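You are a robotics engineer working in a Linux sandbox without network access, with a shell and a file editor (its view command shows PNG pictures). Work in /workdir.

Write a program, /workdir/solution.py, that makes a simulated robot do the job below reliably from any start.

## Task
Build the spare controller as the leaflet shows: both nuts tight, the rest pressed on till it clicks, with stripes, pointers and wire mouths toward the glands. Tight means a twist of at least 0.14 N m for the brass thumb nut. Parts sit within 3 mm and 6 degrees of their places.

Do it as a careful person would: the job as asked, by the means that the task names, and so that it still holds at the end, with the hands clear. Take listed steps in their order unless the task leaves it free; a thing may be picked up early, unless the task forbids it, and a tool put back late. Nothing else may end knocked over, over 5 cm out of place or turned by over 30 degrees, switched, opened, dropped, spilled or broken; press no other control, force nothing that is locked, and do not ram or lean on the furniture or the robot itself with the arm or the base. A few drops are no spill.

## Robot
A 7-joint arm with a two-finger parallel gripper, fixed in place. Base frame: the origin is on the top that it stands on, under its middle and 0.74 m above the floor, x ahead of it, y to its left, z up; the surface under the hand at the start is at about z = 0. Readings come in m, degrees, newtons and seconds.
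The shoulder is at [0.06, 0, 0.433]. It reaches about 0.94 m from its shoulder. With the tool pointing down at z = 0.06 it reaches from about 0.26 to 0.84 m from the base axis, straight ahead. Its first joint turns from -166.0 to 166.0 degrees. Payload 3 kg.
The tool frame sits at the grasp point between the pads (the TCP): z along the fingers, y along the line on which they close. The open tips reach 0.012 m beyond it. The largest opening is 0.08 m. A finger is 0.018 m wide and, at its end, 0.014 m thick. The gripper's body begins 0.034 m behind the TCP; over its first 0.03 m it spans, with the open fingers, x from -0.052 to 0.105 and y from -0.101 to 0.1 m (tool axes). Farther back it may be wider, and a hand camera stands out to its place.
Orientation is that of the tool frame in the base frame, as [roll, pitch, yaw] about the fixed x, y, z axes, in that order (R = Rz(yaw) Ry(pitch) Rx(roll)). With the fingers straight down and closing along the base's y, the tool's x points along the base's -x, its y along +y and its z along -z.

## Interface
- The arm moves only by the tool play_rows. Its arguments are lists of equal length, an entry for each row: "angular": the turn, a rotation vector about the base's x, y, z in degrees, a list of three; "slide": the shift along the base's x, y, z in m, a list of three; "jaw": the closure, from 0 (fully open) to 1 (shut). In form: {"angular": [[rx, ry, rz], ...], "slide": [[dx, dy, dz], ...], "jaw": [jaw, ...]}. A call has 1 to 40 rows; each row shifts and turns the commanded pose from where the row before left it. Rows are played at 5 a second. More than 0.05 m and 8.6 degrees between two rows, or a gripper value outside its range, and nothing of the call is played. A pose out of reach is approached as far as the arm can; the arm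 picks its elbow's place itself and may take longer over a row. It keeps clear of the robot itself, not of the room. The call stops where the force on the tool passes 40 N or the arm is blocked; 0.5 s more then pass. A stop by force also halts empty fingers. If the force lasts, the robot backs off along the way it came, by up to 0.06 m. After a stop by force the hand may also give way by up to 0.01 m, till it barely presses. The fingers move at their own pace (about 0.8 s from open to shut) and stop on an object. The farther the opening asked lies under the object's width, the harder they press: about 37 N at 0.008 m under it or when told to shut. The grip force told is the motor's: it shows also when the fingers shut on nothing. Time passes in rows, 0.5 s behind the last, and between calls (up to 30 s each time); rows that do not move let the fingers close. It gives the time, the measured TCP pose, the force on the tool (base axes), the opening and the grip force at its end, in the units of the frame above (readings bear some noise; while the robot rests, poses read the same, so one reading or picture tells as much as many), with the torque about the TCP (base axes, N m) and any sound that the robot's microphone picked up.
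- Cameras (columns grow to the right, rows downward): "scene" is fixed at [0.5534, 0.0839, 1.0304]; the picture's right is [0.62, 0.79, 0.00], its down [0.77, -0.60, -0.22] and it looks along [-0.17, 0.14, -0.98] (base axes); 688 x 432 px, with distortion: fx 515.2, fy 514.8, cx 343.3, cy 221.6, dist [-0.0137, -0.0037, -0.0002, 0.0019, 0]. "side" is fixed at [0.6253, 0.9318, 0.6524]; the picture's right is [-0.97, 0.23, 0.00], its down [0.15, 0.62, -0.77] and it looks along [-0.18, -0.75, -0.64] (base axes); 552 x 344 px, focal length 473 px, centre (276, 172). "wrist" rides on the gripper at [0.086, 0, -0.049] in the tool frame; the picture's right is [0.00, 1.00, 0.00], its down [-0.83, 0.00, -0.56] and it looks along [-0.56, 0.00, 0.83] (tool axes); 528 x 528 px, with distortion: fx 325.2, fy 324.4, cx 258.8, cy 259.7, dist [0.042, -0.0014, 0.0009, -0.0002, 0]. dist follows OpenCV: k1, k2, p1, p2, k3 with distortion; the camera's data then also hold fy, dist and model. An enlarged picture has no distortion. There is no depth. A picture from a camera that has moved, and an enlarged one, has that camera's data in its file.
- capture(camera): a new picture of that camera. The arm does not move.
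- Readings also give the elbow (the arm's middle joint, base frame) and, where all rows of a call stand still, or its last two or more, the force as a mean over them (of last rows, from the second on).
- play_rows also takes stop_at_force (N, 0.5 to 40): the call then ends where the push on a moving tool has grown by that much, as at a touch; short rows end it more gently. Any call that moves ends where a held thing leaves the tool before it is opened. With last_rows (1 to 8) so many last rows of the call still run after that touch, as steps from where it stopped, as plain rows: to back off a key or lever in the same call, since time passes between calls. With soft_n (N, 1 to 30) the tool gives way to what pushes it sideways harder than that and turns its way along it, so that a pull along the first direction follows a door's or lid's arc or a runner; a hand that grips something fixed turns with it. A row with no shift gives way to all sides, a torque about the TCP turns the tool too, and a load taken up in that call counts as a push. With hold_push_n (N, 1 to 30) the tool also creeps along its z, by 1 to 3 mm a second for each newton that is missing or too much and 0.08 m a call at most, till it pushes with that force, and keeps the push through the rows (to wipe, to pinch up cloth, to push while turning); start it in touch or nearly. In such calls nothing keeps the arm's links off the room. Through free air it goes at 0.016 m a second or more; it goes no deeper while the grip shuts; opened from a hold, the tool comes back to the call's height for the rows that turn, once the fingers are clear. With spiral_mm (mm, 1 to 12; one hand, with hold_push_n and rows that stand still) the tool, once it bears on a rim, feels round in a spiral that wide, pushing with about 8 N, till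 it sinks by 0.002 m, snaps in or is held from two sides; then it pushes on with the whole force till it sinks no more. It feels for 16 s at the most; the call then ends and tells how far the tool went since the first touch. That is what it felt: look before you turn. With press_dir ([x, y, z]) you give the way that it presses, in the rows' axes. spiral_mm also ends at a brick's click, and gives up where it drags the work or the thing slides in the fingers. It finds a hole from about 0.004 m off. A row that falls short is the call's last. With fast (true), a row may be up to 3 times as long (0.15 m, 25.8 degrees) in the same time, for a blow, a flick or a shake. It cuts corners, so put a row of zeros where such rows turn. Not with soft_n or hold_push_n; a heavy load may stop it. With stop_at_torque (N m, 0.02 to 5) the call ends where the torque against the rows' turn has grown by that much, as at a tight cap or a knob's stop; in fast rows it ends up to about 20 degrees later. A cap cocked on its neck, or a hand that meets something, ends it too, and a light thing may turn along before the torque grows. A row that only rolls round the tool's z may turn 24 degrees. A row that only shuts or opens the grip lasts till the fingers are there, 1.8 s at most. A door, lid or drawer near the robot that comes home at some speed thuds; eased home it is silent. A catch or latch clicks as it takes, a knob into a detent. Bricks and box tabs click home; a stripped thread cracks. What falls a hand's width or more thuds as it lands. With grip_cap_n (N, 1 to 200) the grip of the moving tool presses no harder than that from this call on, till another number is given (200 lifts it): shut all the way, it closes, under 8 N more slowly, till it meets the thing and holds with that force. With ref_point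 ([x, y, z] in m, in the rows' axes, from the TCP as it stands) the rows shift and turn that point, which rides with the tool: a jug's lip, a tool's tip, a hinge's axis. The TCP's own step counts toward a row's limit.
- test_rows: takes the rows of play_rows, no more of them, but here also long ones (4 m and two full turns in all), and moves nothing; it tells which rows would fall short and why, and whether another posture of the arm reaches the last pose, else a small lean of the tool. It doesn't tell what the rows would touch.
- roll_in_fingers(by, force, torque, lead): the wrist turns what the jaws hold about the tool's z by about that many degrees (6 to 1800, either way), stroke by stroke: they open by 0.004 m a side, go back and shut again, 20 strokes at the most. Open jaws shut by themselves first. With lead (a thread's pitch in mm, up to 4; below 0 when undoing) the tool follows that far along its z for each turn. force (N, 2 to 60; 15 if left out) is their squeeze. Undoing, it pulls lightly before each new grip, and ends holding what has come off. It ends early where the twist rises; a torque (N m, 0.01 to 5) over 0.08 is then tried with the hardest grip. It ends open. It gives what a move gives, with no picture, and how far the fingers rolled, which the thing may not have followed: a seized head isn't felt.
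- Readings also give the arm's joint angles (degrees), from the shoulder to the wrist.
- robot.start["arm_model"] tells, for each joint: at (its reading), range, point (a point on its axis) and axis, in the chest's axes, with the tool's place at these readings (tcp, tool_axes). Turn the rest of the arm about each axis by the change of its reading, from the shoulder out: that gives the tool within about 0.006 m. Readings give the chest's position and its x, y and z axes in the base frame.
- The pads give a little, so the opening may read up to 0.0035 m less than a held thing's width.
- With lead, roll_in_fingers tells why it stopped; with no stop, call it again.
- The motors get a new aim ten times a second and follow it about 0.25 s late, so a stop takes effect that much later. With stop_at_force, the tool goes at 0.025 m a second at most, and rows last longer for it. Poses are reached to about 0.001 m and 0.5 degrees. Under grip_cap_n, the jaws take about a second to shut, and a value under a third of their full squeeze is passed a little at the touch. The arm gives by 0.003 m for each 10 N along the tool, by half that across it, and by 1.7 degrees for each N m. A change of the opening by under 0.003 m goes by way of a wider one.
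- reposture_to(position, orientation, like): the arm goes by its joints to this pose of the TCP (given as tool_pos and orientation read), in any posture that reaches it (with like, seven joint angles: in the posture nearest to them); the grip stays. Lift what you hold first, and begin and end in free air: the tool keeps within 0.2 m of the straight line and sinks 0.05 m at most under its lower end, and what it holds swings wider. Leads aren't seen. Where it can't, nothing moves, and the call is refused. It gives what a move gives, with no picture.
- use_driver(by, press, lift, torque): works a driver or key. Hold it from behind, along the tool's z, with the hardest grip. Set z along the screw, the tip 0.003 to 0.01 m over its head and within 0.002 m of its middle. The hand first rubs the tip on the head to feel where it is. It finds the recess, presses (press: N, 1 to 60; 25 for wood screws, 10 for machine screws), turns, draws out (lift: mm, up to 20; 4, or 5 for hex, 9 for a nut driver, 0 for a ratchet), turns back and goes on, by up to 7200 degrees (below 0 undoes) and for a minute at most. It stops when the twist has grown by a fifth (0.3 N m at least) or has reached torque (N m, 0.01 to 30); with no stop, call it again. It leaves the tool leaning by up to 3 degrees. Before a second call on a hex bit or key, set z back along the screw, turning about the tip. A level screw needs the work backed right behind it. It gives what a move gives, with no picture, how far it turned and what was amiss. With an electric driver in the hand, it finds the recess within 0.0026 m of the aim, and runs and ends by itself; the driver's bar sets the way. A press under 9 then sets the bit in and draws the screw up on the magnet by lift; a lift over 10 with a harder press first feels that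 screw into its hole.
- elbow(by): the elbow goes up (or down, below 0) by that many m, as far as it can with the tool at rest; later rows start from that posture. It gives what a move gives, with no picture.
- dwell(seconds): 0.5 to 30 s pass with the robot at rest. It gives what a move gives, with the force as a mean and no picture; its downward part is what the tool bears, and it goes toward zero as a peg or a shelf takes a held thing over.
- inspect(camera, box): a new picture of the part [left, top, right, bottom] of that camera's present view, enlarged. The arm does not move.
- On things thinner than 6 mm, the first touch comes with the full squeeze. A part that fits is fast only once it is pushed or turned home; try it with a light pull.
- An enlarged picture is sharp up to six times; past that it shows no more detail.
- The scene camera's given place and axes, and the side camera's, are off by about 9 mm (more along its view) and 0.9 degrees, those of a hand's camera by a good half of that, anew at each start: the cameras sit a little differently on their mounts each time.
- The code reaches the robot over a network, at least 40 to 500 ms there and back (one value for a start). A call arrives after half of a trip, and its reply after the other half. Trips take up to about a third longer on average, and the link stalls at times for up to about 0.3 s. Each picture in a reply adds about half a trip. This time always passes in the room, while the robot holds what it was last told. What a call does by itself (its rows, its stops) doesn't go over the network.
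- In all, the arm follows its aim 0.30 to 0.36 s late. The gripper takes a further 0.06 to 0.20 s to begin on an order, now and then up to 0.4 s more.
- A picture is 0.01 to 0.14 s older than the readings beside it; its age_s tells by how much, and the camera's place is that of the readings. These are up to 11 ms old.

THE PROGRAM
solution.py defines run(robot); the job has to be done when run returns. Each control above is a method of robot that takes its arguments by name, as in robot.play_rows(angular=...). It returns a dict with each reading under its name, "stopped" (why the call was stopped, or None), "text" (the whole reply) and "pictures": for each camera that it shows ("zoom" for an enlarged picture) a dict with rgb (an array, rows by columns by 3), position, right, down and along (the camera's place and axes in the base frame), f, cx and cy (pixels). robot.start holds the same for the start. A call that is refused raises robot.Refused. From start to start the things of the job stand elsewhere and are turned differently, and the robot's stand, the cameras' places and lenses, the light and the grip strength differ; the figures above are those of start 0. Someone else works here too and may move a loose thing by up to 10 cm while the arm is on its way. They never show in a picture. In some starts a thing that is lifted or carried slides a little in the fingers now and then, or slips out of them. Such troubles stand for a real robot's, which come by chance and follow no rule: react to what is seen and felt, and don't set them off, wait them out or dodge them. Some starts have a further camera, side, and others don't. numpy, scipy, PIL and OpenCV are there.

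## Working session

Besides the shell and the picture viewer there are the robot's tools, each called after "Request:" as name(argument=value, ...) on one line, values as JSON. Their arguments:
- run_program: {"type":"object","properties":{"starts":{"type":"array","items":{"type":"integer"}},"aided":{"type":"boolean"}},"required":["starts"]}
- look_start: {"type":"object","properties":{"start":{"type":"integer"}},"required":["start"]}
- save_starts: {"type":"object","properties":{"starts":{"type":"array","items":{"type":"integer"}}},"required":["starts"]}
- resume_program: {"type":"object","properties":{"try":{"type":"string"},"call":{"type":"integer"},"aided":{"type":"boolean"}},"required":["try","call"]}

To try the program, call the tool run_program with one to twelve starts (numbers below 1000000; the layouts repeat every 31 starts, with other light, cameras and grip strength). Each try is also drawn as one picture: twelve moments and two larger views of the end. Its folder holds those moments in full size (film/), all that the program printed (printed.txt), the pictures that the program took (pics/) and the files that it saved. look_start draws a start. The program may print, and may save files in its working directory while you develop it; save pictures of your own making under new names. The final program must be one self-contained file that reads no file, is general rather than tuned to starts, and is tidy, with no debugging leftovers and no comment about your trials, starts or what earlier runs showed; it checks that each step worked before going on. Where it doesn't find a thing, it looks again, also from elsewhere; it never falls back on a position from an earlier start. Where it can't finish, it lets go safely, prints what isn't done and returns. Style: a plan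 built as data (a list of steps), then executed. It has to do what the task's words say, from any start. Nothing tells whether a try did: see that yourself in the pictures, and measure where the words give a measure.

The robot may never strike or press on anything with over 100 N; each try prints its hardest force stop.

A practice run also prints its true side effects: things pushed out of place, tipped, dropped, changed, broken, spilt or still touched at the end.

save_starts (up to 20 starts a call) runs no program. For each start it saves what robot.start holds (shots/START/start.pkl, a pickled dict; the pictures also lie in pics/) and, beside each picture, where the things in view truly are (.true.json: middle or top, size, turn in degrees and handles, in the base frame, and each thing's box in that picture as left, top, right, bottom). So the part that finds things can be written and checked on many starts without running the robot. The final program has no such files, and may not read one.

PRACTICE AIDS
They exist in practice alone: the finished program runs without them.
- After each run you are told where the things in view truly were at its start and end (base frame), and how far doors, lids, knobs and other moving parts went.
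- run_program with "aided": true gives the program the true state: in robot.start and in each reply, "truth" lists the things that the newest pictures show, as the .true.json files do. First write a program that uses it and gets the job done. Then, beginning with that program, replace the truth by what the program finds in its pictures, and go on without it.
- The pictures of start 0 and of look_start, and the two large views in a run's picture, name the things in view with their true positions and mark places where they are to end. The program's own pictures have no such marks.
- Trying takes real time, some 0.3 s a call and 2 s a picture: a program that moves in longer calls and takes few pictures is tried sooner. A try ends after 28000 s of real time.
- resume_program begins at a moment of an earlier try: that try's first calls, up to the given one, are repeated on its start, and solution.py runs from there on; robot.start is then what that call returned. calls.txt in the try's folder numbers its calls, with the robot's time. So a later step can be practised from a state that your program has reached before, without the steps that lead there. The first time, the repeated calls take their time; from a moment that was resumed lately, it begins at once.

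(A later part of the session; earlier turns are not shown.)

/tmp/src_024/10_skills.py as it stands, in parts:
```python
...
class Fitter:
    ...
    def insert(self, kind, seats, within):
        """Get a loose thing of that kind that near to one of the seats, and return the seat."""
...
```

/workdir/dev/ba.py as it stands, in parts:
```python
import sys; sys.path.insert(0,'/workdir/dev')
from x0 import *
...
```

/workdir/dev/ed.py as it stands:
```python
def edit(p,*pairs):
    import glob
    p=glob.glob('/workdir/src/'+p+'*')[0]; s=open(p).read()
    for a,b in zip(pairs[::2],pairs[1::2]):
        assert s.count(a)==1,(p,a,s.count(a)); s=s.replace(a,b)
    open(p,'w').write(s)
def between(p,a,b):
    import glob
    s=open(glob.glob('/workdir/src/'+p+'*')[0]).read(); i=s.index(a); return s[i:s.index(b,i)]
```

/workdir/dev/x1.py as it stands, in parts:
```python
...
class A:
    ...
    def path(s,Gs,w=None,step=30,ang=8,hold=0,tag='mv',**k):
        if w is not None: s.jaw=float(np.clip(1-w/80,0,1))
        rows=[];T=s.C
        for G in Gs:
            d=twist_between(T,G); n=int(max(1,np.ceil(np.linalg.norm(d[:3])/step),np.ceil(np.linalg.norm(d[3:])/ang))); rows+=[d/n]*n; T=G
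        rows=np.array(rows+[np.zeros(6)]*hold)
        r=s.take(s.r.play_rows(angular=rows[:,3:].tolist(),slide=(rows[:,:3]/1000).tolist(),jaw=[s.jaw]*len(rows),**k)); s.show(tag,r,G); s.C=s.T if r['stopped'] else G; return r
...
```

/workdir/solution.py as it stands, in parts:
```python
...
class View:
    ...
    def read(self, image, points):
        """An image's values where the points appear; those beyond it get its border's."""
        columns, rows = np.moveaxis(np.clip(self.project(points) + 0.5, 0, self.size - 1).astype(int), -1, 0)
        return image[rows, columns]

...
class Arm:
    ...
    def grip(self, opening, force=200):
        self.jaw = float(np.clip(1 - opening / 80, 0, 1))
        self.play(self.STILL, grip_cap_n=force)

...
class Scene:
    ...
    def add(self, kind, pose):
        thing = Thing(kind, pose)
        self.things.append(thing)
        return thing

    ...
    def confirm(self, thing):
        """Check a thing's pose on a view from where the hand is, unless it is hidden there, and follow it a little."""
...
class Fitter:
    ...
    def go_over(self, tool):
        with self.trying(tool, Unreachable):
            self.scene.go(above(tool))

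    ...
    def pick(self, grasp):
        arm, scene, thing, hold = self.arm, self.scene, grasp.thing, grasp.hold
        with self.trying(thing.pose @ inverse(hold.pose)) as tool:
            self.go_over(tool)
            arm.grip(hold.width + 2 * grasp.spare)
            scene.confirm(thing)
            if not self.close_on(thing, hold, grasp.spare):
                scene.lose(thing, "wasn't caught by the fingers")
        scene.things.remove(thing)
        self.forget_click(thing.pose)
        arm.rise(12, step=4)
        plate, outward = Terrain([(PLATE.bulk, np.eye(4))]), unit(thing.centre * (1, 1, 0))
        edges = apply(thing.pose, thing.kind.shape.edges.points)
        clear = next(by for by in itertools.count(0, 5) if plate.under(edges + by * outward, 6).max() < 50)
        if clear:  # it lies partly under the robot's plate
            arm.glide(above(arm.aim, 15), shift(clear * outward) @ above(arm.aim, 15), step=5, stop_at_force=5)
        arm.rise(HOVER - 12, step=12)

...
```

```bash
cd /workdir; cat src/06_arm.py src/05_kinematics.py
```

```text
# ---------------------------------------------------------------- moving

class Trouble(Exception):
    """Something went otherwise than planned; place is where to look for the thing concerned."""

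    def __init__(self, what, place=None):
        super().__init__(what)
        self.place = place


class Unreachable(Trouble):
    """The hand can't be brought to a pose."""


class Arm:
    """The robot's controls, in mm and poses. Its load is the Hold on what it carries, if anything."""

    TUCKED = np.array([0, -17, 0, 152, 0, 45, 0])  # a posture high over the middle of the table
    TUCKS = np.array([0, 1, 1, 1, 1, 1, 0])
    STILL = np.zeros((1, 6))

    def __init__(self, robot):
        self.robot, self.kinematics, self.load, self.clicked = robot, Kinematics(robot.start), None, False
        self.aim, self.jaw, self.lens = pose_of(robot.start), 0.0, robot.start["pictures"]["wrist"]
        self.note(robot.start)
        self.mount = inverse(self.pose) @ camera_pose(self.lens)

    def note(self, reply):
        """Take in a reply's readings; tell why the call was stopped, if it was."""
        self.pose, self.joints = pose_of(reply), np.asarray(reply["joint angles"], float)
        self.opening, self.force = 1000 * reply["gripper_width"], np.asarray(reply["contact_force"], float)
        self.torque = np.asarray(reply["ft_torque"], float)
        self.stopped = reply["stopped"] or ("out of reach" if "out of reach" in reply["text"] else "")
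        for sound in re.findall("snap|click|pop", " ".join(re.findall("heard.*", reply["text"]))):
            self.clicked = sound != "pop"
        if self.stopped or np.greater(gap(self.aim, self.pose), (6, 3)).any() and np.linalg.norm(self.force) < 6:
            self.aim = self.pose
        if self.load and self.opening < 3:
            kind, self.load = self.load.kind, None
            raise Trouble(f"the {kind.name} has slipped out of the fingers")
        return self.stopped

    def play(self, twists, **options):
        """Play rows; tell whether they ran to their end."""
        twists = np.asarray(twists, float)
        for rows in np.array_split(twists, np.ceil(len(twists) / 40)):
            self.aim = functools.reduce(nudged, rows, self.aim)
            if self.note(self.robot.play_rows(angular=rows[:, 3:].tolist(), slide=(rows[:, :3] / 1000).tolist(),
                                              jaw=[self.jaw] * len(rows), **options)):
                return False
        return True

    def glide(self, *goals, step=47.0, bend=8.3, rest=0, **options):
        """Move straight through the goals, by that many mm and degrees a row at most, then rest some rows."""
        twists = []
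        for start, goal in zip((self.aim, *goals), goals):
            distance, turned = gap(start, goal)
            count = int(np.ceil(max(distance / step, turned / bend, 1)))
            twists += [twist_between(start, goal) / count] * count
        return self.play(np.r_[twists, self.STILL.repeat(rest, 0)], **options)

    def rise(self, by, **options):
        return self.glide(shift(0, 0, by) @ self.aim, **options)

    def roll(self, by, opening, force=200, **options):
        """Set the fingers, then turn the hand quickly about the vertical; tell whether it got all the way."""
        self.jaw, count = 1 - opening / 80, int(abs(by) / 24.5) + 1
        return self.play(np.r_[self.STILL, [np.r_[0, 0, 0, Z * by / count]] * count], fast=True, grip_cap_n=force, **options)

    def settle(self, goal):
        """Make up for what the hand falls beside a goal nearby; later moves keep that allowance."""
        for _ in range(2):
            error = twist_between(self.pose, goal)
            if np.linalg.norm(error[:2]) < 0.8 and abs(error[2]) < 1.5 and np.linalg.norm(error[3:]) < 0.7:
                break
            if not self.glide(nudged(self.aim, 0.6 * error), step=10, bend=3, rest=1):
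                raise Trouble("the hand can't get to its place")
        self.aim = nudged(self.pose, twist_between(self.pose, goal) * min(1, 1.5 / (gap(self.pose, goal)[0] + 1e-6)))

    def feel(self, goal, force, step):
        """Move to a goal or until something is touched; tell how far above the goal the hand ends."""
        self.glide(goal, step=step, bend=2, rest=1, stop_at_force=force)
        return self.pose[2, 3] - goal[2, 3]

    def relax(self):
        """Take the pressure off what the hand bears on."""
        for _ in range(3):
            if np.linalg.norm(self.force) > 3:
                self.glide(shift(self.force / 3.2) @ self.aim, step=3, rest=2)

    def grip(self, opening, force=200):
        self.jaw = float(np.clip(1 - opening / 80, 0, 1))
        self.play(self.STILL, grip_cap_n=force)

    def points(self):
        """Points all over the hand and its load."""
        load = [apply(self.load.pose, self.load.kind.shape.edges.points[::6])] if self.load else []
        return np.concatenate([hand_points(self.opening), *load])

    def in_view(self):
        """The fingers and the load, placed in the tool's frame."""
        fingers = [(FINGER, turn(Z * side) @ shift(0, self.opening / 2, 0)) for side in (0, 180)]
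        return fingers + ([(self.load.kind.shape, self.load.pose)] if self.load else [])

    def plain_posture(self):
        """The plain posture for the hand's present pose, or the present one if there is none like it."""
        (joints,), (strain,) = self.kinematics.solve([self.pose])
        return joints if strain < np.inf and abs(joints[6] - self.joints[6]) < 150 else self.joints

    @staticmethod
    def between(corners, step):
        """The postures after the first along a path through these, less than that many degrees apart."""
        legs = zip(corners, corners[1:])
        return np.concatenate([np.linspace(a, b, 2 + int(np.abs(b - a).max() / step))[1:] for a, b in legs])

    def sweep(self, corners):
        """The tool's poses, about a row apart, along a path through these postures."""
        poses = self.kinematics.forward(np.r_[[corners[0]], self.between(corners, 0.7)])[0]
        turns = Rotation.from_matrix(poses[1:, :3, :3] @ poses[:-1, :3, :3].transpose(0, 2, 1)).magnitude()
        rows = np.maximum(np.linalg.norm(np.diff(poses[:, :3, 3], axis=0), axis=1) / 36, np.degrees(turns) / 6.8)
        return poses[np.r_[False, np.diff(np.floor(np.r_[0, np.cumsum(rows)])) > 0]]

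    def route(self, goal, terrain):
        """The clearest way to a goal, from the direct one to those with the hand lifted or the arm tucked up at the ends."""
        ends, points, routes = (self.plain_posture(), self.kinematics.solve([goal])[0][0]), self.points(), []
        lifted = self.kinematics.follow(shift(0, 0, 130) @ [self.pose, goal], ends)[0]
        detours = [[(share, end + share * self.TUCKS * (self.TUCKED - end)) for share in (0, 0.08, 0.2, 0.45, 0.7, 1)]
                   + [(0.5, high)] for end, high in zip(ends, lifted)]
        for (cost, first), (more, last) in sorted(itertools.product(*detours), key=lambda pair: pair[0][0] + pair[1][0]):
            poses = np.r_[[self.pose], self.sweep([ends[0], first, last, ends[1]]), [goal]]
            depths = terrain.sunk(poses, points, 10)
            routes.append((depths[1:].sum() + cost + more, poses[1:], depths))
            if not depths[1:].any():
                break
        _, poses, depths = min(routes, key=lambda route: route[0])
        if depths.max() > max(depths[0], depths[-1]) + 40:
            raise Unreachable("the hand has no clear way")
        return poses

    def reposture(self, pose, joints):
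        """Go by the joints to a pose, in that posture, if the robot finds a way."""
        angles = Rotation.from_matrix(pose[:3, :3]).as_euler("xyz", degrees=True)
        with contextlib.suppress(self.robot.Refused):
            reply = self.robot.reposture_to(position=(pose[:3, 3] / 1000).tolist(), orientation=angles.tolist(),
                                            like=joints.tolist())
            self.aim = pose
            self.note(reply)

    def has_room(self, terrain, *corners):
        """Whether the hand comes hardly nearer to anything on a path from here through these postures."""
        depths = terrain.sunk(np.r_[[self.pose], self.sweep([self.joints, *corners])], self.points(), 10)
        return depths.max() < depths[0] + 8

    def straighten(self, terrain):
        """Go back to the plain posture where the arm has drifted from it and the hand has room to sway."""
        joints = self.plain_posture()
        if (np.abs(joints - self.joints).max() > 25 or self.stopped) and self.has_room(terrain, joints):
            self.reposture(self.aim, joints)

    def unwind(self, terrain):
        """Get out of a wrung posture in short stages: the arm is lifted and tucked up, then the wrist is set right."""
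        for lift in (12, 0):
            lifted = self.joints - (0, lift, 0, 0, 0, 0, 0)
            corners = [lifted] + [np.r_[lifted[0], self.TUCKED[1:last], lifted[last:]] for last in (4, 6)]
            if self.has_room(terrain, *corners):
                stages = self.between([self.joints, *corners], 40)
                for pose, joints in zip(self.kinematics.forward(stages)[0], stages):
                    self.reposture(pose, joints)
                return

    def travel(self, goal, terrain, slack):
        """Go through free air to a goal, or to within that many mm of it."""
        for _ in range(3):
            self.glide(*self.route(goal, terrain), rest=2)
            if "force" in self.stopped:
                raise Trouble("the hand met something on its way")
            self.straighten(terrain)
            if np.less(gap(self.pose, goal), (slack, slack / 2)).all():
                return
            if np.abs(self.joints - self.kinematics.solve([goal])[0][0])[[2, 4]].max() > 50:
                self.unwind(terrain)
        raise Unreachable("the arm can't get there")


# ---------------------------------------------------------------- kinematics

def pose_of(reading):
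    pose = shift(1000 * np.asarray(reading["tool_pos"]))
    pose[:3, :3] = Rotation.from_euler("xyz", reading["orientation"], degrees=True).as_matrix()
    return pose


def pointing_down(camera_side, tilt=0.0):
    """The tool with its camera toward that heading and raised by the tilt."""
    return turn(Z * camera_side) @ turn(X * 180) @ turn(Y * tilt)


class Kinematics:
    """The arm's joints and tool poses, for whole batches at a time."""

    SPARE = np.array([6, 6, 6, 4, 6, 9, 10])  # kept from the ends of each joint's range

    def __init__(self, start):
        model, chest = start["arm_model"], 1000 * np.asarray(start["chest position"])
        self.rest = np.asarray(model["at"], float)
        self.low, self.high = np.asarray(model["range"], float).T + [self.SPARE, -self.SPARE]
        self.points = np.c_[1000 * np.asarray(model["point"]) + chest, np.ones(7)]
        self.axes = np.c_[unit(np.asarray(model["axis"], float)), np.zeros(7)]
        self.screws = np.zeros((7, 4, 4))  # how each joint's turn begins to move what lies beyond it
        for screw, point, axis in zip(self.screws, self.points[:, :3], self.axes[:, :3]):
            screw[:3] = np.c_[np.cross(np.eye(3), axis), np.cross(point, axis)]
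        self.tool = shift(1000 * np.asarray(model["tcp"]) + chest)
        self.tool[:3, :3] = Rotation.from_matrix(np.transpose(model["tool_axes"])).as_matrix()

    def forward(self, joints):
        """The tool's poses, and a point on and the way of each joint's axis."""
        by = np.radians(joints - self.rest)[..., None, None]
        chain = np.eye(4) + np.sin(by) * self.screws + (1 - np.cos(by)) * (self.screws @ self.screws)
        for joint in range(1, 7):
            chain[:, joint] = chain[:, joint - 1] @ chain[:, joint]
        lines = chain @ np.stack([self.points, self.axes], 2)
        return chain[:, -1] @ self.tool, lines[..., :3, 0], lines[..., :3, 1]

    def follow(self, goals, joints, rounds=25):
        """Joints for the goals, found from those given, and whether each goal is reached."""
        goals, joints = np.asarray(goals), np.array(joints, float)
        upright = np.array([0, 0, 0.05, 0, 0.015, 0, 0])
        for _ in range(rounds):
            tools, points, axes = self.forward(joints)
            turns = Rotation.from_matrix(goals[:, :3, :3] @ tools[:, :3, :3].transpose(0, 2, 1))
            errors = np.c_[goals[:, :3, 3] - tools[:, :3, 3], 5 * turns.as_rotvec(degrees=True)]
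            slopes = np.concatenate([np.radians(np.cross(axes, tools[:, None, :3, 3] - points)), 5 * axes], 2)
            excess = joints - np.clip(joints, self.low, self.high)
            stiffness = upright ** 2 + 4.0 * (excess != 0) + 1e-3 + 2e-5 * (errors ** 2).sum(1, keepdims=True)
            normal = slopes @ slopes.transpose(0, 2, 1) + stiffness[:, None] * np.eye(7)
            pull = slopes @ errors[..., None] - (upright ** 2 * joints + 4.0 * excess)[..., None]
            step = np.linalg.solve(normal, pull)[..., 0]
            joints += step * np.minimum(1, 25 / np.abs(step).max(1, keepdims=True, initial=1e-9))
            if np.abs(step).max(initial=0) < 0.05:
                break
        return joints, (np.linalg.norm(errors, axis=1) < 1.0) & (np.abs(excess).max(1) < 2)

    def solve(self, goals):
        """A plain posture for each goal, and its strain (infinite if out of reach)."""
        goals = np.asarray(goals)
        bearing = heading(goals[:, :3, 3].T)
        seeds = np.tile([0.0, 35, 0, 115, 0, 30, 0], (len(goals), 1))
        middle = (self.low[6] + self.high[6]) / 2
        seeds[:, 0] = bearing
        seeds[:, 6] = (bearing - heading(goals[:, :3, 0].T) - middle) % 360 - 180 + middle
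        joints, reached = self.follow(goals, seeds)
        room = np.minimum(joints - self.low, self.high - joints)
        strain = np.maximum(0, 1 - room / 12).sum(1) + np.abs(joints[:, 2]) / 10 + np.abs(joints[:, 4]) / 90
        strain += np.maximum(0, 42 - joints[:, 3]) / 4  # an arm that is all but stretched has no reach to spare
        return joints, np.where(reached & (np.abs(joints[:, 2]) < 40), strain, np.inf)
```

```bash
cd /workdir; python3 - <<'E'
import sys; sys.path.insert(0,'/workdir/dev')
from ed import *
edit('10', """            self.go_over(tool)
            arm.grip(hold.width + 2 * grasp.spare)
            scene.confirm(thing)
""", """            arm.grip(hold.width + 2 * grasp.spare)
            self.go_over(tool)
            scene.confirm(thing)
""")
E
./mk; python3 -m pyflakes solution.py 2>&1 | head; awk 'length>130' solution.py | wc -l; python3 - <<'E'
import re,ast,collections
s=open('/workdir/solution.py').read()
t=ast.parse(s)
names=set()
for n in ast.walk(t):
    if isinstance(n,(ast.FunctionDef,ast.ClassDef)): names.add(n.name)
    elif isinstance(n,ast.Name) and isinstance(n.ctx,ast.Store): names.add(n.id)
    elif isinstance(n,ast.Attribute) and isinstance(n.ctx,ast.Store): names.add(n.attr)
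    elif isinstance(n,ast.arg): names.add(n.arg)
    elif isinstance(n,ast.alias): names.add(n.asname or n.name)
c=collections.Counter(re.findall(r'\w+',s))
print([n for n in names if c[n]<2])
E
grep -n "open(\|print(\|truth\|pickle" solution.py; head -30 solution.py; tail -8 solution.py; mkdir -p keep/src_044; cp src/* keep/src_044/; cp solution.py keep/solution_044.py
```

```text
python3.13: No module named pyflakes
0
[]
2308:                print(f"{step.title}: {new}")
2349:    print("Not done: " + "; ".join(step.title for step in left) if left else "The controller is built.")
import contextlib
import functools
import itertools
import re
from types import SimpleNamespace

import cv2
import numpy as np
from scipy.optimize import least_squares
from scipy.spatial.transform import Rotation

# ---------------------------------------------------------------- geometry
# Lengths are in mm and angles in degrees. A pose is a 4 x 4 matrix.

X, Y, Z = np.eye(3)


def unit(v):
    return v / np.maximum(np.linalg.norm(v, axis=-1, keepdims=True), 1e-12)


def shift(*xyz):
    pose = np.eye(4)
    pose[:3, 3] = np.hstack(xyz)
    return pose


def turn(rotvec):
    pose = np.eye(4)
    pose[:3, :3] = cv2.Rodrigues(np.radians(np.asarray(rotvec, float)))[0]
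]


def run(robot):
    job = Job(robot)
    left = list(itertools.dropwhile(job.perform, PLAN))
    job.withdraw()
    print("Not done: " + "; ".join(step.title for step in left) if left else "The controller is built.")
```

Request:
run_program(starts=[140,141,142,143,144,146,147,168,169,148])

```text
start 140: the program did not end by itself; ended at 359 s after 173 calls; force stops 0; side effects: none; picture: runs/044_start140/film.png
truly, at the start (base frame, m): circuit board middle [0.111, -0.225, 0.013], turned -122.0 degrees; capacitor middle [0.039, -0.468, 0.011], turned 141.0 degrees; capacitor middle [0.087, -0.621, 0.011], turned -97.0 degrees; relay middle [0.087, -0.426, 0.009], turned -92.0 degrees; blade fuse middle [0.043, -0.417, 0.004], turned 179.0 degrees; two-way terminal plug middle [0.285, -0.408, 0.02], turned 6.0 degrees; three-way terminal plug middle [0.215, -0.493, 0.012], turned 121.0 degrees; four-way terminal plug middle [0.334, -0.431, 0.012], turned -56.0 degrees; control knob middle [0.266, -0.224, 0.009], turned 77.0 degrees; control knob middle [0.325, -0.246, 0.009], turned 138.0 degrees; brass thumb nut middle [0.157, -0.413, 0.01], turned -16.0 degrees; brass thumb nut middle [0.25, -0.089, 0.01], turned -15.0 degrees; leaflet middle [0.469, -0.43, 0.133], turned -90.0 degrees; long parts holder middle [0.215, -0.62, 0.007], turned -90.0 degrees; short parts holder middle [0.3, -0.6, 0.007], turned -90.0 degrees
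truly, at the end (base frame, m): circuit board middle [0.235, -0.359, 0.029], turned -91.0 degrees; capacitor middle [0.039, -0.468, 0.011], turned 141.0 degrees; capacitor middle [0.087, -0.621, 0.011], turned -97.0 degrees; relay middle [0.087, -0.426, 0.009], turned -92.0 degrees; blade fuse middle [0.043, -0.417, 0.004], turned 179.0 degrees; two-way terminal plug middle [0.109, -0.522, 0.012], turned 0.0 degrees; three-way terminal plug middle [0.215, -0.493, 0.012], turned 121.0 degrees; four-way terminal plug middle [0.334, -0.431, 0.012], turned -56.0 degrees; control knob middle [0.266, -0.224, 0.009], turned 77.0 degrees; control knob middle [0.325, -0.246, 0.009], turned 138.0 degrees; brass thumb nut middle [0.157, -0.413, 0.01], turned -16.0 degrees; brass thumb nut middle [0.25, -0.089, 0.01], turned -15.0 degrees; leaflet middle [0.469, -0.43, 0.133], turned -90.0 degrees; short parts holder middle [0.3, -0.6, 0.007], turned -90.0 degrees; long parts holder middle [0.215, -0.62, 0.007], turned -90.0 degrees

start 141: the program ran to its end; ended at 1336 s after 564 calls; force stops 0; side effects: none; picture: runs/044_start141/film.png
truly, at the start (base frame, m): circuit board middle [0.125, 0.358, 0.013], turned 15.0 degrees; capacitor middle [0.531, 0.214, 0.011], turned 114.0 degrees; capacitor middle [0.675, 0.228, 0.011], turned 126.0 degrees; relay middle [0.625, 0.367, 0.012], turned 177.0 degrees; blade fuse middle [0.618, 0.26, 0.004], turned -113.0 degrees; two-way terminal plug middle [0.483, 0.178, 0.012], turned -76.0 degrees; three-way terminal plug middle [0.47, 0.357, 0.02], turned -137.0 degrees; four-way terminal plug middle [0.752, 0.232, 0.012], turned 137.0 degrees; control knob middle [0.452, 0.446, 0.009], turned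 33.0 degrees; control knob middle [0.383, 0.193, 0.009], turned -126.0 degrees; brass thumb nut middle [0.377, 0.438, 0.01], turned -136.0 degrees; brass thumb nut middle [0.464, 0.128, 0.01], turned -180.0 degrees; leaflet middle [0.482, 0.589, 0.133], turned 0.0 degrees
truly, at the end (base frame, m): circuit board middle [0.459, 0.334, 0.029], turned 0.0 degrees; capacitor middle [0.424, 0.367, 0.04], turned 0.0 degrees; capacitor middle [0.455, 0.367, 0.04], turned 0.0 degrees; relay middle [0.408, 0.332, 0.035], turned 0.0 degrees; blade fuse middle [0.498, 0.334, 0.034], turned 0.0 degrees; two-way terminal plug middle [0.409, 0.298, 0.031], turned 0.0 degrees; three-way terminal plug middle [0.448, 0.298, 0.031], turned 0.0 degrees; four-way terminal plug middle [0.492, 0.298, 0.031], turned 0.0 degrees; control knob middle [0.526, 0.368, 0.035], turned -1.0 degrees; control knob middle [0.494, 0.368, 0.035], turned 1.0 degrees; brass thumb nut middle [0.388, 0.371, 0.027], turned -175.0 degrees; brass thumb nut middle [0.532, 0.321, 0.027], turned 154.0 degrees; leaflet middle [0.482, 0.589, 0.133], turned 0.0 degrees
The controller is built.

start 142: the program ran to its end; ended at 1488 s after 671 calls; force stops 0; side effects: none; picture: runs/044_start142/film.png
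truly, at the start (base frame, m): circuit board middle [0.194, 0.297, 0.013], turned -75.0 degrees; capacitor middle [0.366, 0.234, 0.011], turned 172.0 degrees; capacitor middle [0.569, 0.389, 0.011], turned 122.0 degrees; relay middle [0.651, 0.175, 0.009], turned 58.0 degrees; blade fuse middle [0.371, 0.394, 0.004], turned -179.0 degrees; two-way terminal plug middle [0.533, 0.069, 0.012], turned -26.0 degrees; three-way terminal plug middle [0.736, 0.136, 0.012], turned 133.0 degrees; four-way terminal plug middle [0.867, 0.203, 0.012], turned 168.0 degrees; control knob middle [0.322, 0.167, 0.009], turned -157.0 degrees; control knob middle [0.314, 0.283, 0.009], turned 138.0 degrees; brass thumb nut middle [0.588, 0.146, 0.01], turned 38.0 degrees; brass thumb nut middle [0.482, 0.132, 0.01], turned -90.0 degrees; long parts holder middle [0.77, 0.265, 0.007], turned 0.0 degrees
truly, at the end (base frame, m): circuit board middle [0.51, 0.285, 0.029], turned -1.0 degrees; capacitor middle [0.476, 0.318, 0.04], turned -1.0 degrees; capacitor middle [0.507, 0.318, 0.04], turned -1.0 degrees; relay middle [0.458, 0.283, 0.035], turned 179.0 degrees; blade fuse middle [0.548, 0.284, 0.033], turned -1.0 degrees; two-way terminal plug middle [0.459, 0.249, 0.031], turned -1.0 degrees; three-way terminal plug middle [0.498, 0.249, 0.031], turned -1.0 degrees; four-way terminal plug middle [0.542, 0.248, 0.031], turned -1.0 degrees; control knob middle [0.577, 0.318, 0.035], turned -2.0 degrees; control knob middle [0.545, 0.318, 0.035], turned -2.0 degrees; brass thumb nut middle [0.582, 0.271, 0.027], turned 21.0 degrees; brass thumb nut middle [0.438, 0.321, 0.027], turned -134.0 degrees; leaflet middle [0.51, 0.538, 0.133], turned 0.0 degrees
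both capacitors: the capacitor has slipped out of the fingers
The controller is built.

start 143: the program ran to its end; ended at 1463 s after 659 calls; force stops 0; side effects: none; picture: runs/044_start143/film.png
truly, at the start (base frame, m): circuit board middle [0.282, 0.024, 0.013], turned 115.0 degrees; capacitor middle [0.143, -0.508, 0.011], turned -32.0 degrees; capacitor middle [0.041, -0.629, 0.011], turned 84.0 degrees; relay middle [0.332, -0.767, 0.009], turned 164.0 degrees; blade fuse middle [0.114, -0.449, 0.004], turned -152.0 degrees; two-way terminal plug middle [0.404, -0.417, 0.012], turned 31.0 degrees; three-way terminal plug middle [0.126, -0.632, 0.012], turned 121.0 degrees; four-way terminal plug middle [0.46, -0.659, 0.012], turned -136.0 degrees; control knob middle [0.165, -0.357, 0.009], turned -152.0 degrees; control knob middle [0.298, -0.201, 0.009], turned -43.0 degrees; brass thumb nut middle [0.364, -0.386, 0.01], turned -142.0 degrees; brass thumb nut middle [0.359, -0.159, 0.01], turned -46.0 degrees; long parts holder middle [0.265, -0.62, 0.007], turned -90.0 degrees; short parts holder middle [0.35, -0.6, 0.007], turned -90.0 degrees; leaflet middle [0.544, -0.412, 0.133], turned -91.0 degrees
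truly, at the end (base frame, m): circuit board middle [0.286, -0.361, 0.029], turned -90.0 degrees; capacitor middle [0.319, -0.357, 0.04], turned -90.0 degrees; capacitor middle [0.319, -0.325, 0.04], turned -90.0 degrees; relay middle [0.284, -0.309, 0.035], turned -90.0 degrees; blade fuse middle [0.286, -0.399, 0.033], turned -90.0 degrees; two-way terminal plug middle [0.25, -0.311, 0.032], turned -90.0 degrees; three-way terminal plug middle [0.25, -0.349, 0.031], turned -90.0 degrees; four-way terminal plug middle [0.25, -0.393, 0.031], turned -90.0 degrees; control knob middle [0.32, -0.427, 0.035], turned -90.0 degrees; control knob middle [0.32, -0.395, 0.035], turned -90.0 degrees; brass thumb nut middle [0.271, -0.432, 0.027], turned 154.0 degrees; brass thumb nut middle [0.321, -0.288, 0.027], turned -95.0 degrees; leaflet middle [0.544, -0.412, 0.133], turned -91.0 degrees; long parts holder middle [0.265, -0.62, 0.007], turned -90.0 degrees; short parts holder middle [0.35, -0.6, 0.007], turned -90.0 degrees
both nuts tight: the thumb nut has slipped out of the fingers
both capacitors: the capacitor isn't where it was expected
relay: the relay has slipped out of the fingers
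The controller is built.

start 144: the program ran to its end; ended at 1546 s after 691 calls; force stops 0; side effects: none; picture: runs/044_start144/film.png
truly, at the start (base frame, m): circuit board middle [0.306, 0.336, 0.013], turned 19.0 degrees; capacitor middle [0.701, -0.311, 0.011], turned 149.0 degrees; capacitor middle [0.581, 0.008, 0.011], turned -165.0 degrees; relay middle [0.492, 0.021, 0.017], turned 120.0 degrees; blade fuse middle [0.247, 0.027, 0.004], turned 50.0 degrees; two-way terminal plug middle [0.44, -0.2, 0.012], turned 63.0 degrees; three-way terminal plug middle [0.553, -0.215, 0.012], turned 118.0 degrees; four-way terminal plug middle [0.801, -0.121, 0.012], turned -18.0 degrees; control knob middle [0.176, 0.088, 0.009], turned 173.0 degrees; control knob middle [0.331, 0.009, 0.009], turned 156.0 degrees; brass thumb nut middle [0.379, -0.23, 0.01], turned -79.0 degrees; brass thumb nut middle [0.433, -0.12, 0.01], turned 132.0 degrees; leaflet middle [0.641, 0.198, 0.133], turned -44.0 degrees; short parts holder middle [0.672, -0.106, 0.007], turned -45.0 degrees; long parts holder middle [0.626, -0.18, 0.007], turned -45.0 degrees
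truly, at the end (base frame, m): circuit board middle [0.457, 0.018, 0.029], turned -45.0 degrees; capacitor middle [0.478, 0.044, 0.04], turned -45.0 degrees; capacitor middle [0.454, 0.067, 0.041], turned -45.0 degrees; relay middle [0.419, 0.053, 0.035], turned 135.0 degrees; blade fuse middle [0.484, -0.009, 0.033], turned -45.0 degrees; two-way terminal plug middle [0.396, 0.028, 0.032], turned -45.0 degrees; three-way terminal plug middle [0.423, 0.001, 0.031], turned -45.0 degrees; four-way terminal plug middle [0.454, -0.031, 0.031], turned -45.0 degrees; control knob middle [0.528, -0.005, 0.035], turned -44.0 degrees; control knob middle [0.505, 0.018, 0.035], turned -46.0 degrees; brass thumb nut middle [0.431, 0.094, 0.027], turned -102.0 degrees; brass thumb nut middle [0.497, -0.043, 0.027], turned 149.0 degrees; leaflet middle [0.641, 0.198, 0.133], turned -44.0 degrees
both nuts tight: the thumb nut isn't where it was expected
The controller is built.

start 146: the program ran to its end; ended at 448 s after 228 calls; force stops 0; side effects: none; picture: runs/044_start146/film.png
truly, at the start (base frame, m): circuit board middle [-0.007, 0.339, 0.013], turned -23.0 degrees; capacitor middle [0.388, 0.427, 0.011], turned -157.0 degrees; capacitor middle [0.253, 0.285, 0.029], turned -106.0 degrees; relay middle [0.643, 0.193, 0.009], turned 79.0 degrees; blade fuse middle [0.332, 0.347, 0.012], turned 174.0 degrees; two-way terminal plug middle [0.689, 0.189, 0.012], turned 18.0 degrees; three-way terminal plug middle [0.482, 0.351, 0.009], turned 7.0 degrees; four-way terminal plug middle [0.376, 0.18, 0.012], turned 99.0 degrees; control knob middle [0.298, 0.447, 0.009], turned -41.0 degrees; control knob middle [0.178, 0.436, 0.009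], turned 113.0 degrees; brass thumb nut middle [0.366, 0.128, 0.01], turned 153.0 degrees; brass thumb nut middle [0.348, 0.059, 0.01], turned 175.0 degrees; long parts holder middle [0.535, 0.322, 0.007], turned 3.0 degrees; short parts holder middle [0.5, 0.4, 0.007], turned 0.0 degrees
truly, at the end (base frame, m): circuit board middle [-0.007, 0.339, 0.013], turned -23.0 degrees; capacitor middle [0.388, 0.427, 0.011], turned -157.0 degrees; capacitor middle [0.445, 0.4, 0.028], turned -180.0 degrees; relay middle [0.643, 0.193, 0.009], turned 79.0 degrees; blade fuse middle [0.332, 0.347, 0.012], turned 174.0 degrees; two-way terminal plug middle [0.689, 0.189, 0.012], turned 18.0 degrees; three-way terminal plug middle [0.482, 0.351, 0.009], turned 7.0 degrees; four-way terminal plug middle [0.376, 0.18, 0.012], turned 99.0 degrees; control knob middle [0.298, 0.447, 0.009], turned -41.0 degrees; control knob middle [0.178, 0.436, 0.009], turned 113.0 degrees; brass thumb nut middle [0.366, 0.128, 0.01], turned 153.0 degrees; brass thumb nut middle [0.348, 0.059, 0.01], turned 175.0 degrees; long parts holder middle [0.535, 0.322, 0.007], turned 3.0 degrees; short parts holder middle [0.5, 0.4, 0.007], turned 0.0 degrees; leaflet middle [0.21, 0.585, 0.133], turned 3.0 degrees
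board onto the studs: the fuse leaves the fingers no room
board onto the studs: the fuse leaves the fingers no room
board onto the studs: the fuse leaves the fingers no room
board onto the studs: the fuse leaves the fingers no room
board onto the studs: the fuse leaves the fingers no room
board onto the studs: the fuse leaves the fingers no room
board onto the studs: the fuse leaves the fingers no room
board onto the studs: the fuse leaves the fingers no room
board onto the studs: the fuse leaves the fingers no room
board onto the studs: the fuse leaves the fingers no room
board onto the studs: the fuse leaves the fingers no room
board onto the studs: the fuse leaves the fingers no room
board onto the studs: the fuse leaves the fingers no room
board onto the studs: the fuse leaves the fingers no room
Not done: board onto the studs; both nuts tight; check of the board; both capacitors; relay; fuse; two-way plug; three-way plug; four-way plug; both knobs; last check

start 147: the program ran to its end; ended at 2053 s after 909 calls; force stops 0; side effects: none; picture: runs/044_start147/film.png
truly, at the start (base frame, m): circuit board middle [0.097, 0.401, 0.013], turned -133.0 degrees; capacitor middle [0.588, 0.132, 0.011], turned -159.0 degrees; capacitor middle [0.599, 0.225, 0.011], turned -29.0 degrees; relay middle [0.567, 0.403, 0.016], turned -85.0 degrees; blade fuse middle [0.372, 0.112, 0.004], turned -120.0 degrees; two-way terminal plug middle [0.74, 0.252, 0.012], turned -81.0 degrees; three-way terminal plug middle [0.377, 0.231, 0.012], turned 103.0 degrees; four-way terminal plug middle [0.635, 0.112, 0.012], turned -169.0 degrees; control knob middle [0.332, 0.3, 0.009], turned 138.0 degrees; control knob middle [0.402, 0.412, 0.009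], turned 75.0 degrees; brass thumb nut middle [0.654, 0.161, 0.01], turned -101.0 degrees; brass thumb nut middle [0.663, 0.248, 0.01], turned 37.0 degrees
truly, at the end (base frame, m): circuit board middle [0.459, 0.336, 0.029], turned 0.0 degrees; capacitor middle [0.455, 0.369, 0.04], turned 0.0 degrees; capacitor middle [0.423, 0.369, 0.04], turned 0.0 degrees; relay middle [0.408, 0.334, 0.035], turned 180.0 degrees; blade fuse middle [0.497, 0.336, 0.033], turned 0.0 degrees; two-way terminal plug middle [0.41, 0.3, 0.031], turned 0.0 degrees; three-way terminal plug middle [0.447, 0.3, 0.032], turned 0.0 degrees; four-way terminal plug middle [0.492, 0.3, 0.031], turned 0.0 degrees; control knob middle [0.493, 0.37, 0.035], turned 0.0 degrees; control knob middle [0.525, 0.37, 0.035], turned 2.0 degrees; brass thumb nut middle [0.388, 0.371, 0.027], turned 138.0 degrees; brass thumb nut middle [0.532, 0.321, 0.027], turned 43.0 degrees; leaflet middle [0.488, 0.549, 0.133], turned -2.0 degrees
both capacitors: the capacitor has slipped out of the fingers
both capacitors: the capacitor isn't in its place
both capacitors: something is under the hand
both capacitors: no capacitor is to be seen
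relay: the relay wasn't caught by the fingers
relay: the relay has slipped out of the fingers
relay: the relay has slipped out of the fingers
relay: the relay has slipped out of the fingers
The controller is built.

start 168: the program did not end by itself; ended at 265 s after 115 calls; force stops 0; side effects: none; picture: runs/044_start168/film.png
truly, at the start (base frame, m): circuit board middle [0.702, 0.42, 0.013], turned 5.0 degrees; capacitor middle [0.632, 0.157, 0.02], turned 134.0 degrees; capacitor middle [0.368, 0.272, 0.011], turned 94.0 degrees; relay middle [0.578, 0.056, 0.009], turned -131.0 degrees; blade fuse middle [0.554, 0.038, 0.004], turned -39.0 degrees; two-way terminal plug middle [0.255, 0.141, 0.012], turned 102.0 degrees; three-way terminal plug middle [0.355, 0.18, 0.012], turned 31.0 degrees; four-way terminal plug middle [0.466, -0.125, 0.012], turned -139.0 degrees; control knob middle [0.428, 0.32, 0.009], turned 106.0 degrees; control knob middle [0.861, 0.177, 0.009], turned 179.0 degrees; brass thumb nut middle [0.653, 0.113, 0.01], turned 82.0 degrees; brass thumb nut middle [0.569, -0.01, 0.01], turned 27.0 degrees
truly, at the end (base frame, m): circuit board middle [0.702, 0.42, 0.013], turned 5.0 degrees; capacitor middle [0.632, 0.157, 0.02], turned 134.0 degrees; capacitor middle [0.368, 0.272, 0.011], turned 94.0 degrees; relay middle [0.578, 0.056, 0.009], turned -131.0 degrees; blade fuse middle [0.554, 0.038, 0.004], turned -39.0 degrees; two-way terminal plug middle [0.255, 0.141, 0.012], turned 102.0 degrees; three-way terminal plug middle [0.355, 0.18, 0.012], turned 31.0 degrees; four-way terminal plug middle [0.466, -0.125, 0.012], turned -139.0 degrees; control knob middle [0.428, 0.32, 0.009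], turned 106.0 degrees; control knob middle [0.861, 0.177, 0.009], turned 179.0 degrees; brass thumb nut middle [0.653, 0.113, 0.01], turned 82.0 degrees; brass thumb nut middle [0.569, -0.01, 0.01], turned 27.0 degrees; short parts holder middle [0.424, -0.071, 0.007], turned -135.0 degrees; leaflet middle [0.727, -0.034, 0.133], turned -135.0 degrees; long parts holder middle [0.35, -0.025, 0.007], turned -135.0 degrees; pump casing middle [0.237, -0.286, 0.065], turned -135.0 degrees

start 169: the program ran to its end; ended at 1381 s after 627 calls; force stops 0; side effects: none; picture: runs/044_start169/film.png
truly, at the start (base frame, m): circuit board middle [0.225, 0.091, 0.013], turned -40.0 degrees; capacitor middle [0.554, -0.247, 0.011], turned -77.0 degrees; capacitor middle [0.77, -0.095, 0.011], turned -42.0 degrees; relay middle [0.59, 0.03, 0.009], turned -176.0 degrees; blade fuse middle [0.797, -0.271, 0.004], turned 166.0 degrees; two-way terminal plug middle [0.481, -0.239, 0.012], turned 154.0 degrees; three-way terminal plug middle [0.31, -0.144, 0.012], turned 50.0 degrees; four-way terminal plug middle [0.506, -0.017, 0.02], turned -167.0 degrees; control knob middle [0.453, -0.11, 0.009], turned -64.0 degrees; control knob middle [0.373, -0.072, 0.009], turned 89.0 degrees; brass thumb nut middle [0.286, 0.175, 0.01], turned -158.0 degrees; brass thumb nut middle [0.497, -0.201, 0.01], turned 159.0 degrees; long parts holder middle [0.626, -0.18, 0.007], turned -45.0 degrees; short parts holder middle [0.706, -0.083, 0.007], turned -53.0 degrees
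truly, at the end (base frame, m): circuit board middle [0.457, 0.017, 0.029], turned -45.0 degrees; capacitor middle [0.477, 0.044, 0.041], turned -45.0 degrees; capacitor middle [0.455, 0.066, 0.04], turned -45.0 degrees; relay middle [0.418, 0.053, 0.036], turned 135.0 degrees; blade fuse middle [0.483, -0.01, 0.034], turned -45.0 degrees; two-way terminal plug middle [0.396, 0.027, 0.032], turned -45.0 degrees; three-way terminal plug middle [0.423, 0.0, 0.031], turned -45.0 degrees; four-way terminal plug middle [0.454, -0.031, 0.031], turned -45.0 degrees; control knob middle [0.527, -0.006, 0.035], turned -44.0 degrees; control knob middle [0.505, 0.017, 0.035], turned -47.0 degrees; brass thumb nut middle [0.431, 0.094, 0.027], turned 170.0 degrees; brass thumb nut middle [0.497, -0.043, 0.027], turned 171.0 degrees; leaflet middle [0.635, 0.197, 0.133], turned -45.0 degrees; long parts holder middle [0.626, -0.18, 0.007], turned -45.0 degrees; short parts holder middle [0.707, -0.083, 0.007], turned -53.0 degrees
board onto the studs: the circuit board has slipped out of the fingers
both capacitors: the capacitor has slipped out of the fingers
The controller is built.

start 148: the program ran to its end; ended at 1450 s after 659 calls; force stops 0; side effects: none; picture: runs/044_start148/film.png
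truly, at the start (base frame, m): circuit board middle [0.712, 0.358, 0.013], turned 176.0 degrees; capacitor middle [0.552, -0.029, 0.011], turned -83.0 degrees; capacitor middle [0.388, 0.221, 0.011], turned -125.0 degrees; relay middle [0.636, 0.076, 0.009], turned -167.0 degrees; blade fuse middle [0.325, 0.168, 0.004], turned -49.0 degrees; two-way terminal plug middle [0.322, 0.029, 0.012], turned 89.0 degrees; three-way terminal plug middle [0.551, 0.183, 0.02], turned 12.0 degrees; four-way terminal plug middle [0.322, -0.142, 0.012], turned 61.0 degrees; control knob middle [0.727, 0.155, 0.009], turned -75.0 degrees; control knob middle [0.561, 0.312, 0.009], turned -94.0 degrees; brass thumb nut middle [0.49, 0.365, 0.01], turned -86.0 degrees; brass thumb nut middle [0.45, 0.304, 0.01], turned -122.0 degrees
truly, at the end (base frame, m): circuit board middle [0.548, 0.144, 0.029], turned -135.0 degrees; capacitor middle [0.574, 0.124, 0.04], turned -135.0 degrees; capacitor middle [0.597, 0.146, 0.041], turned -135.0 degrees; relay middle [0.583, 0.183, 0.035], turned -135.0 degrees; blade fuse middle [0.521, 0.117, 0.034], turned 45.0 degrees; two-way terminal plug middle [0.558, 0.205, 0.031], turned -136.0 degrees; three-way terminal plug middle [0.531, 0.178, 0.031], turned -135.0 degrees; four-way terminal plug middle [0.5, 0.147, 0.031], turned -135.0 degrees; control knob middle [0.548, 0.096, 0.035], turned -133.0 degrees; control knob middle [0.525, 0.073, 0.035], turned -133.0 degrees; brass thumb nut middle [0.624, 0.17, 0.027], turned -76.0 degrees; brass thumb nut middle [0.487, 0.104, 0.027], turned -167.0 degrees; long parts holder middle [0.35, -0.025, 0.007], turned -135.0 degrees; short parts holder middle [0.424, -0.071, 0.007], turned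 -135.0 degrees; leaflet middle [0.718, -0.046, 0.133], turned -137.0 degrees
board onto the studs: the circuit board has slipped out of the fingers
The controller is built.
```

```bash
cd /workdir; for s in 140 168; do ls runs/044_start$s; cat runs/044_start$s/printed.txt; tail -8 runs/044_start$s/calls.txt | cut -c1-250; done; free -m; nproc; cat /sys/fs/cgroup/memory.max /sys/fs/cgroup/memory.peak /sys/fs/cgroup/memory.events 2>/dev/null; dmesg 2>/dev/null | tail
```

```text
calls.txt
film
film.png
pics
printed.txt
solution.py
166 346.6 s play_rows
167 348.4 s play_rows
168 348.5 s inspect
169 352.5 s play_rows
170 352.6 s inspect
171 356.7 s play_rows
172 358.6 s reposture_to
173 358.7 s inspect
calls.txt
film
film.png
pics
printed.txt
solution.py
108 247.9 s inspect
109 251.1 s play_rows
110 251.5 s inspect
111 254.4 s play_rows
112 254.9 s inspect
113 262.2 s play_rows
114 264.6 s reposture_to
115 265.0 s inspect
               total        used        free      shared  buff/cache   available
Mem:            3984         296        3697          13         215        3688
Swap:              0           0           0
2
```

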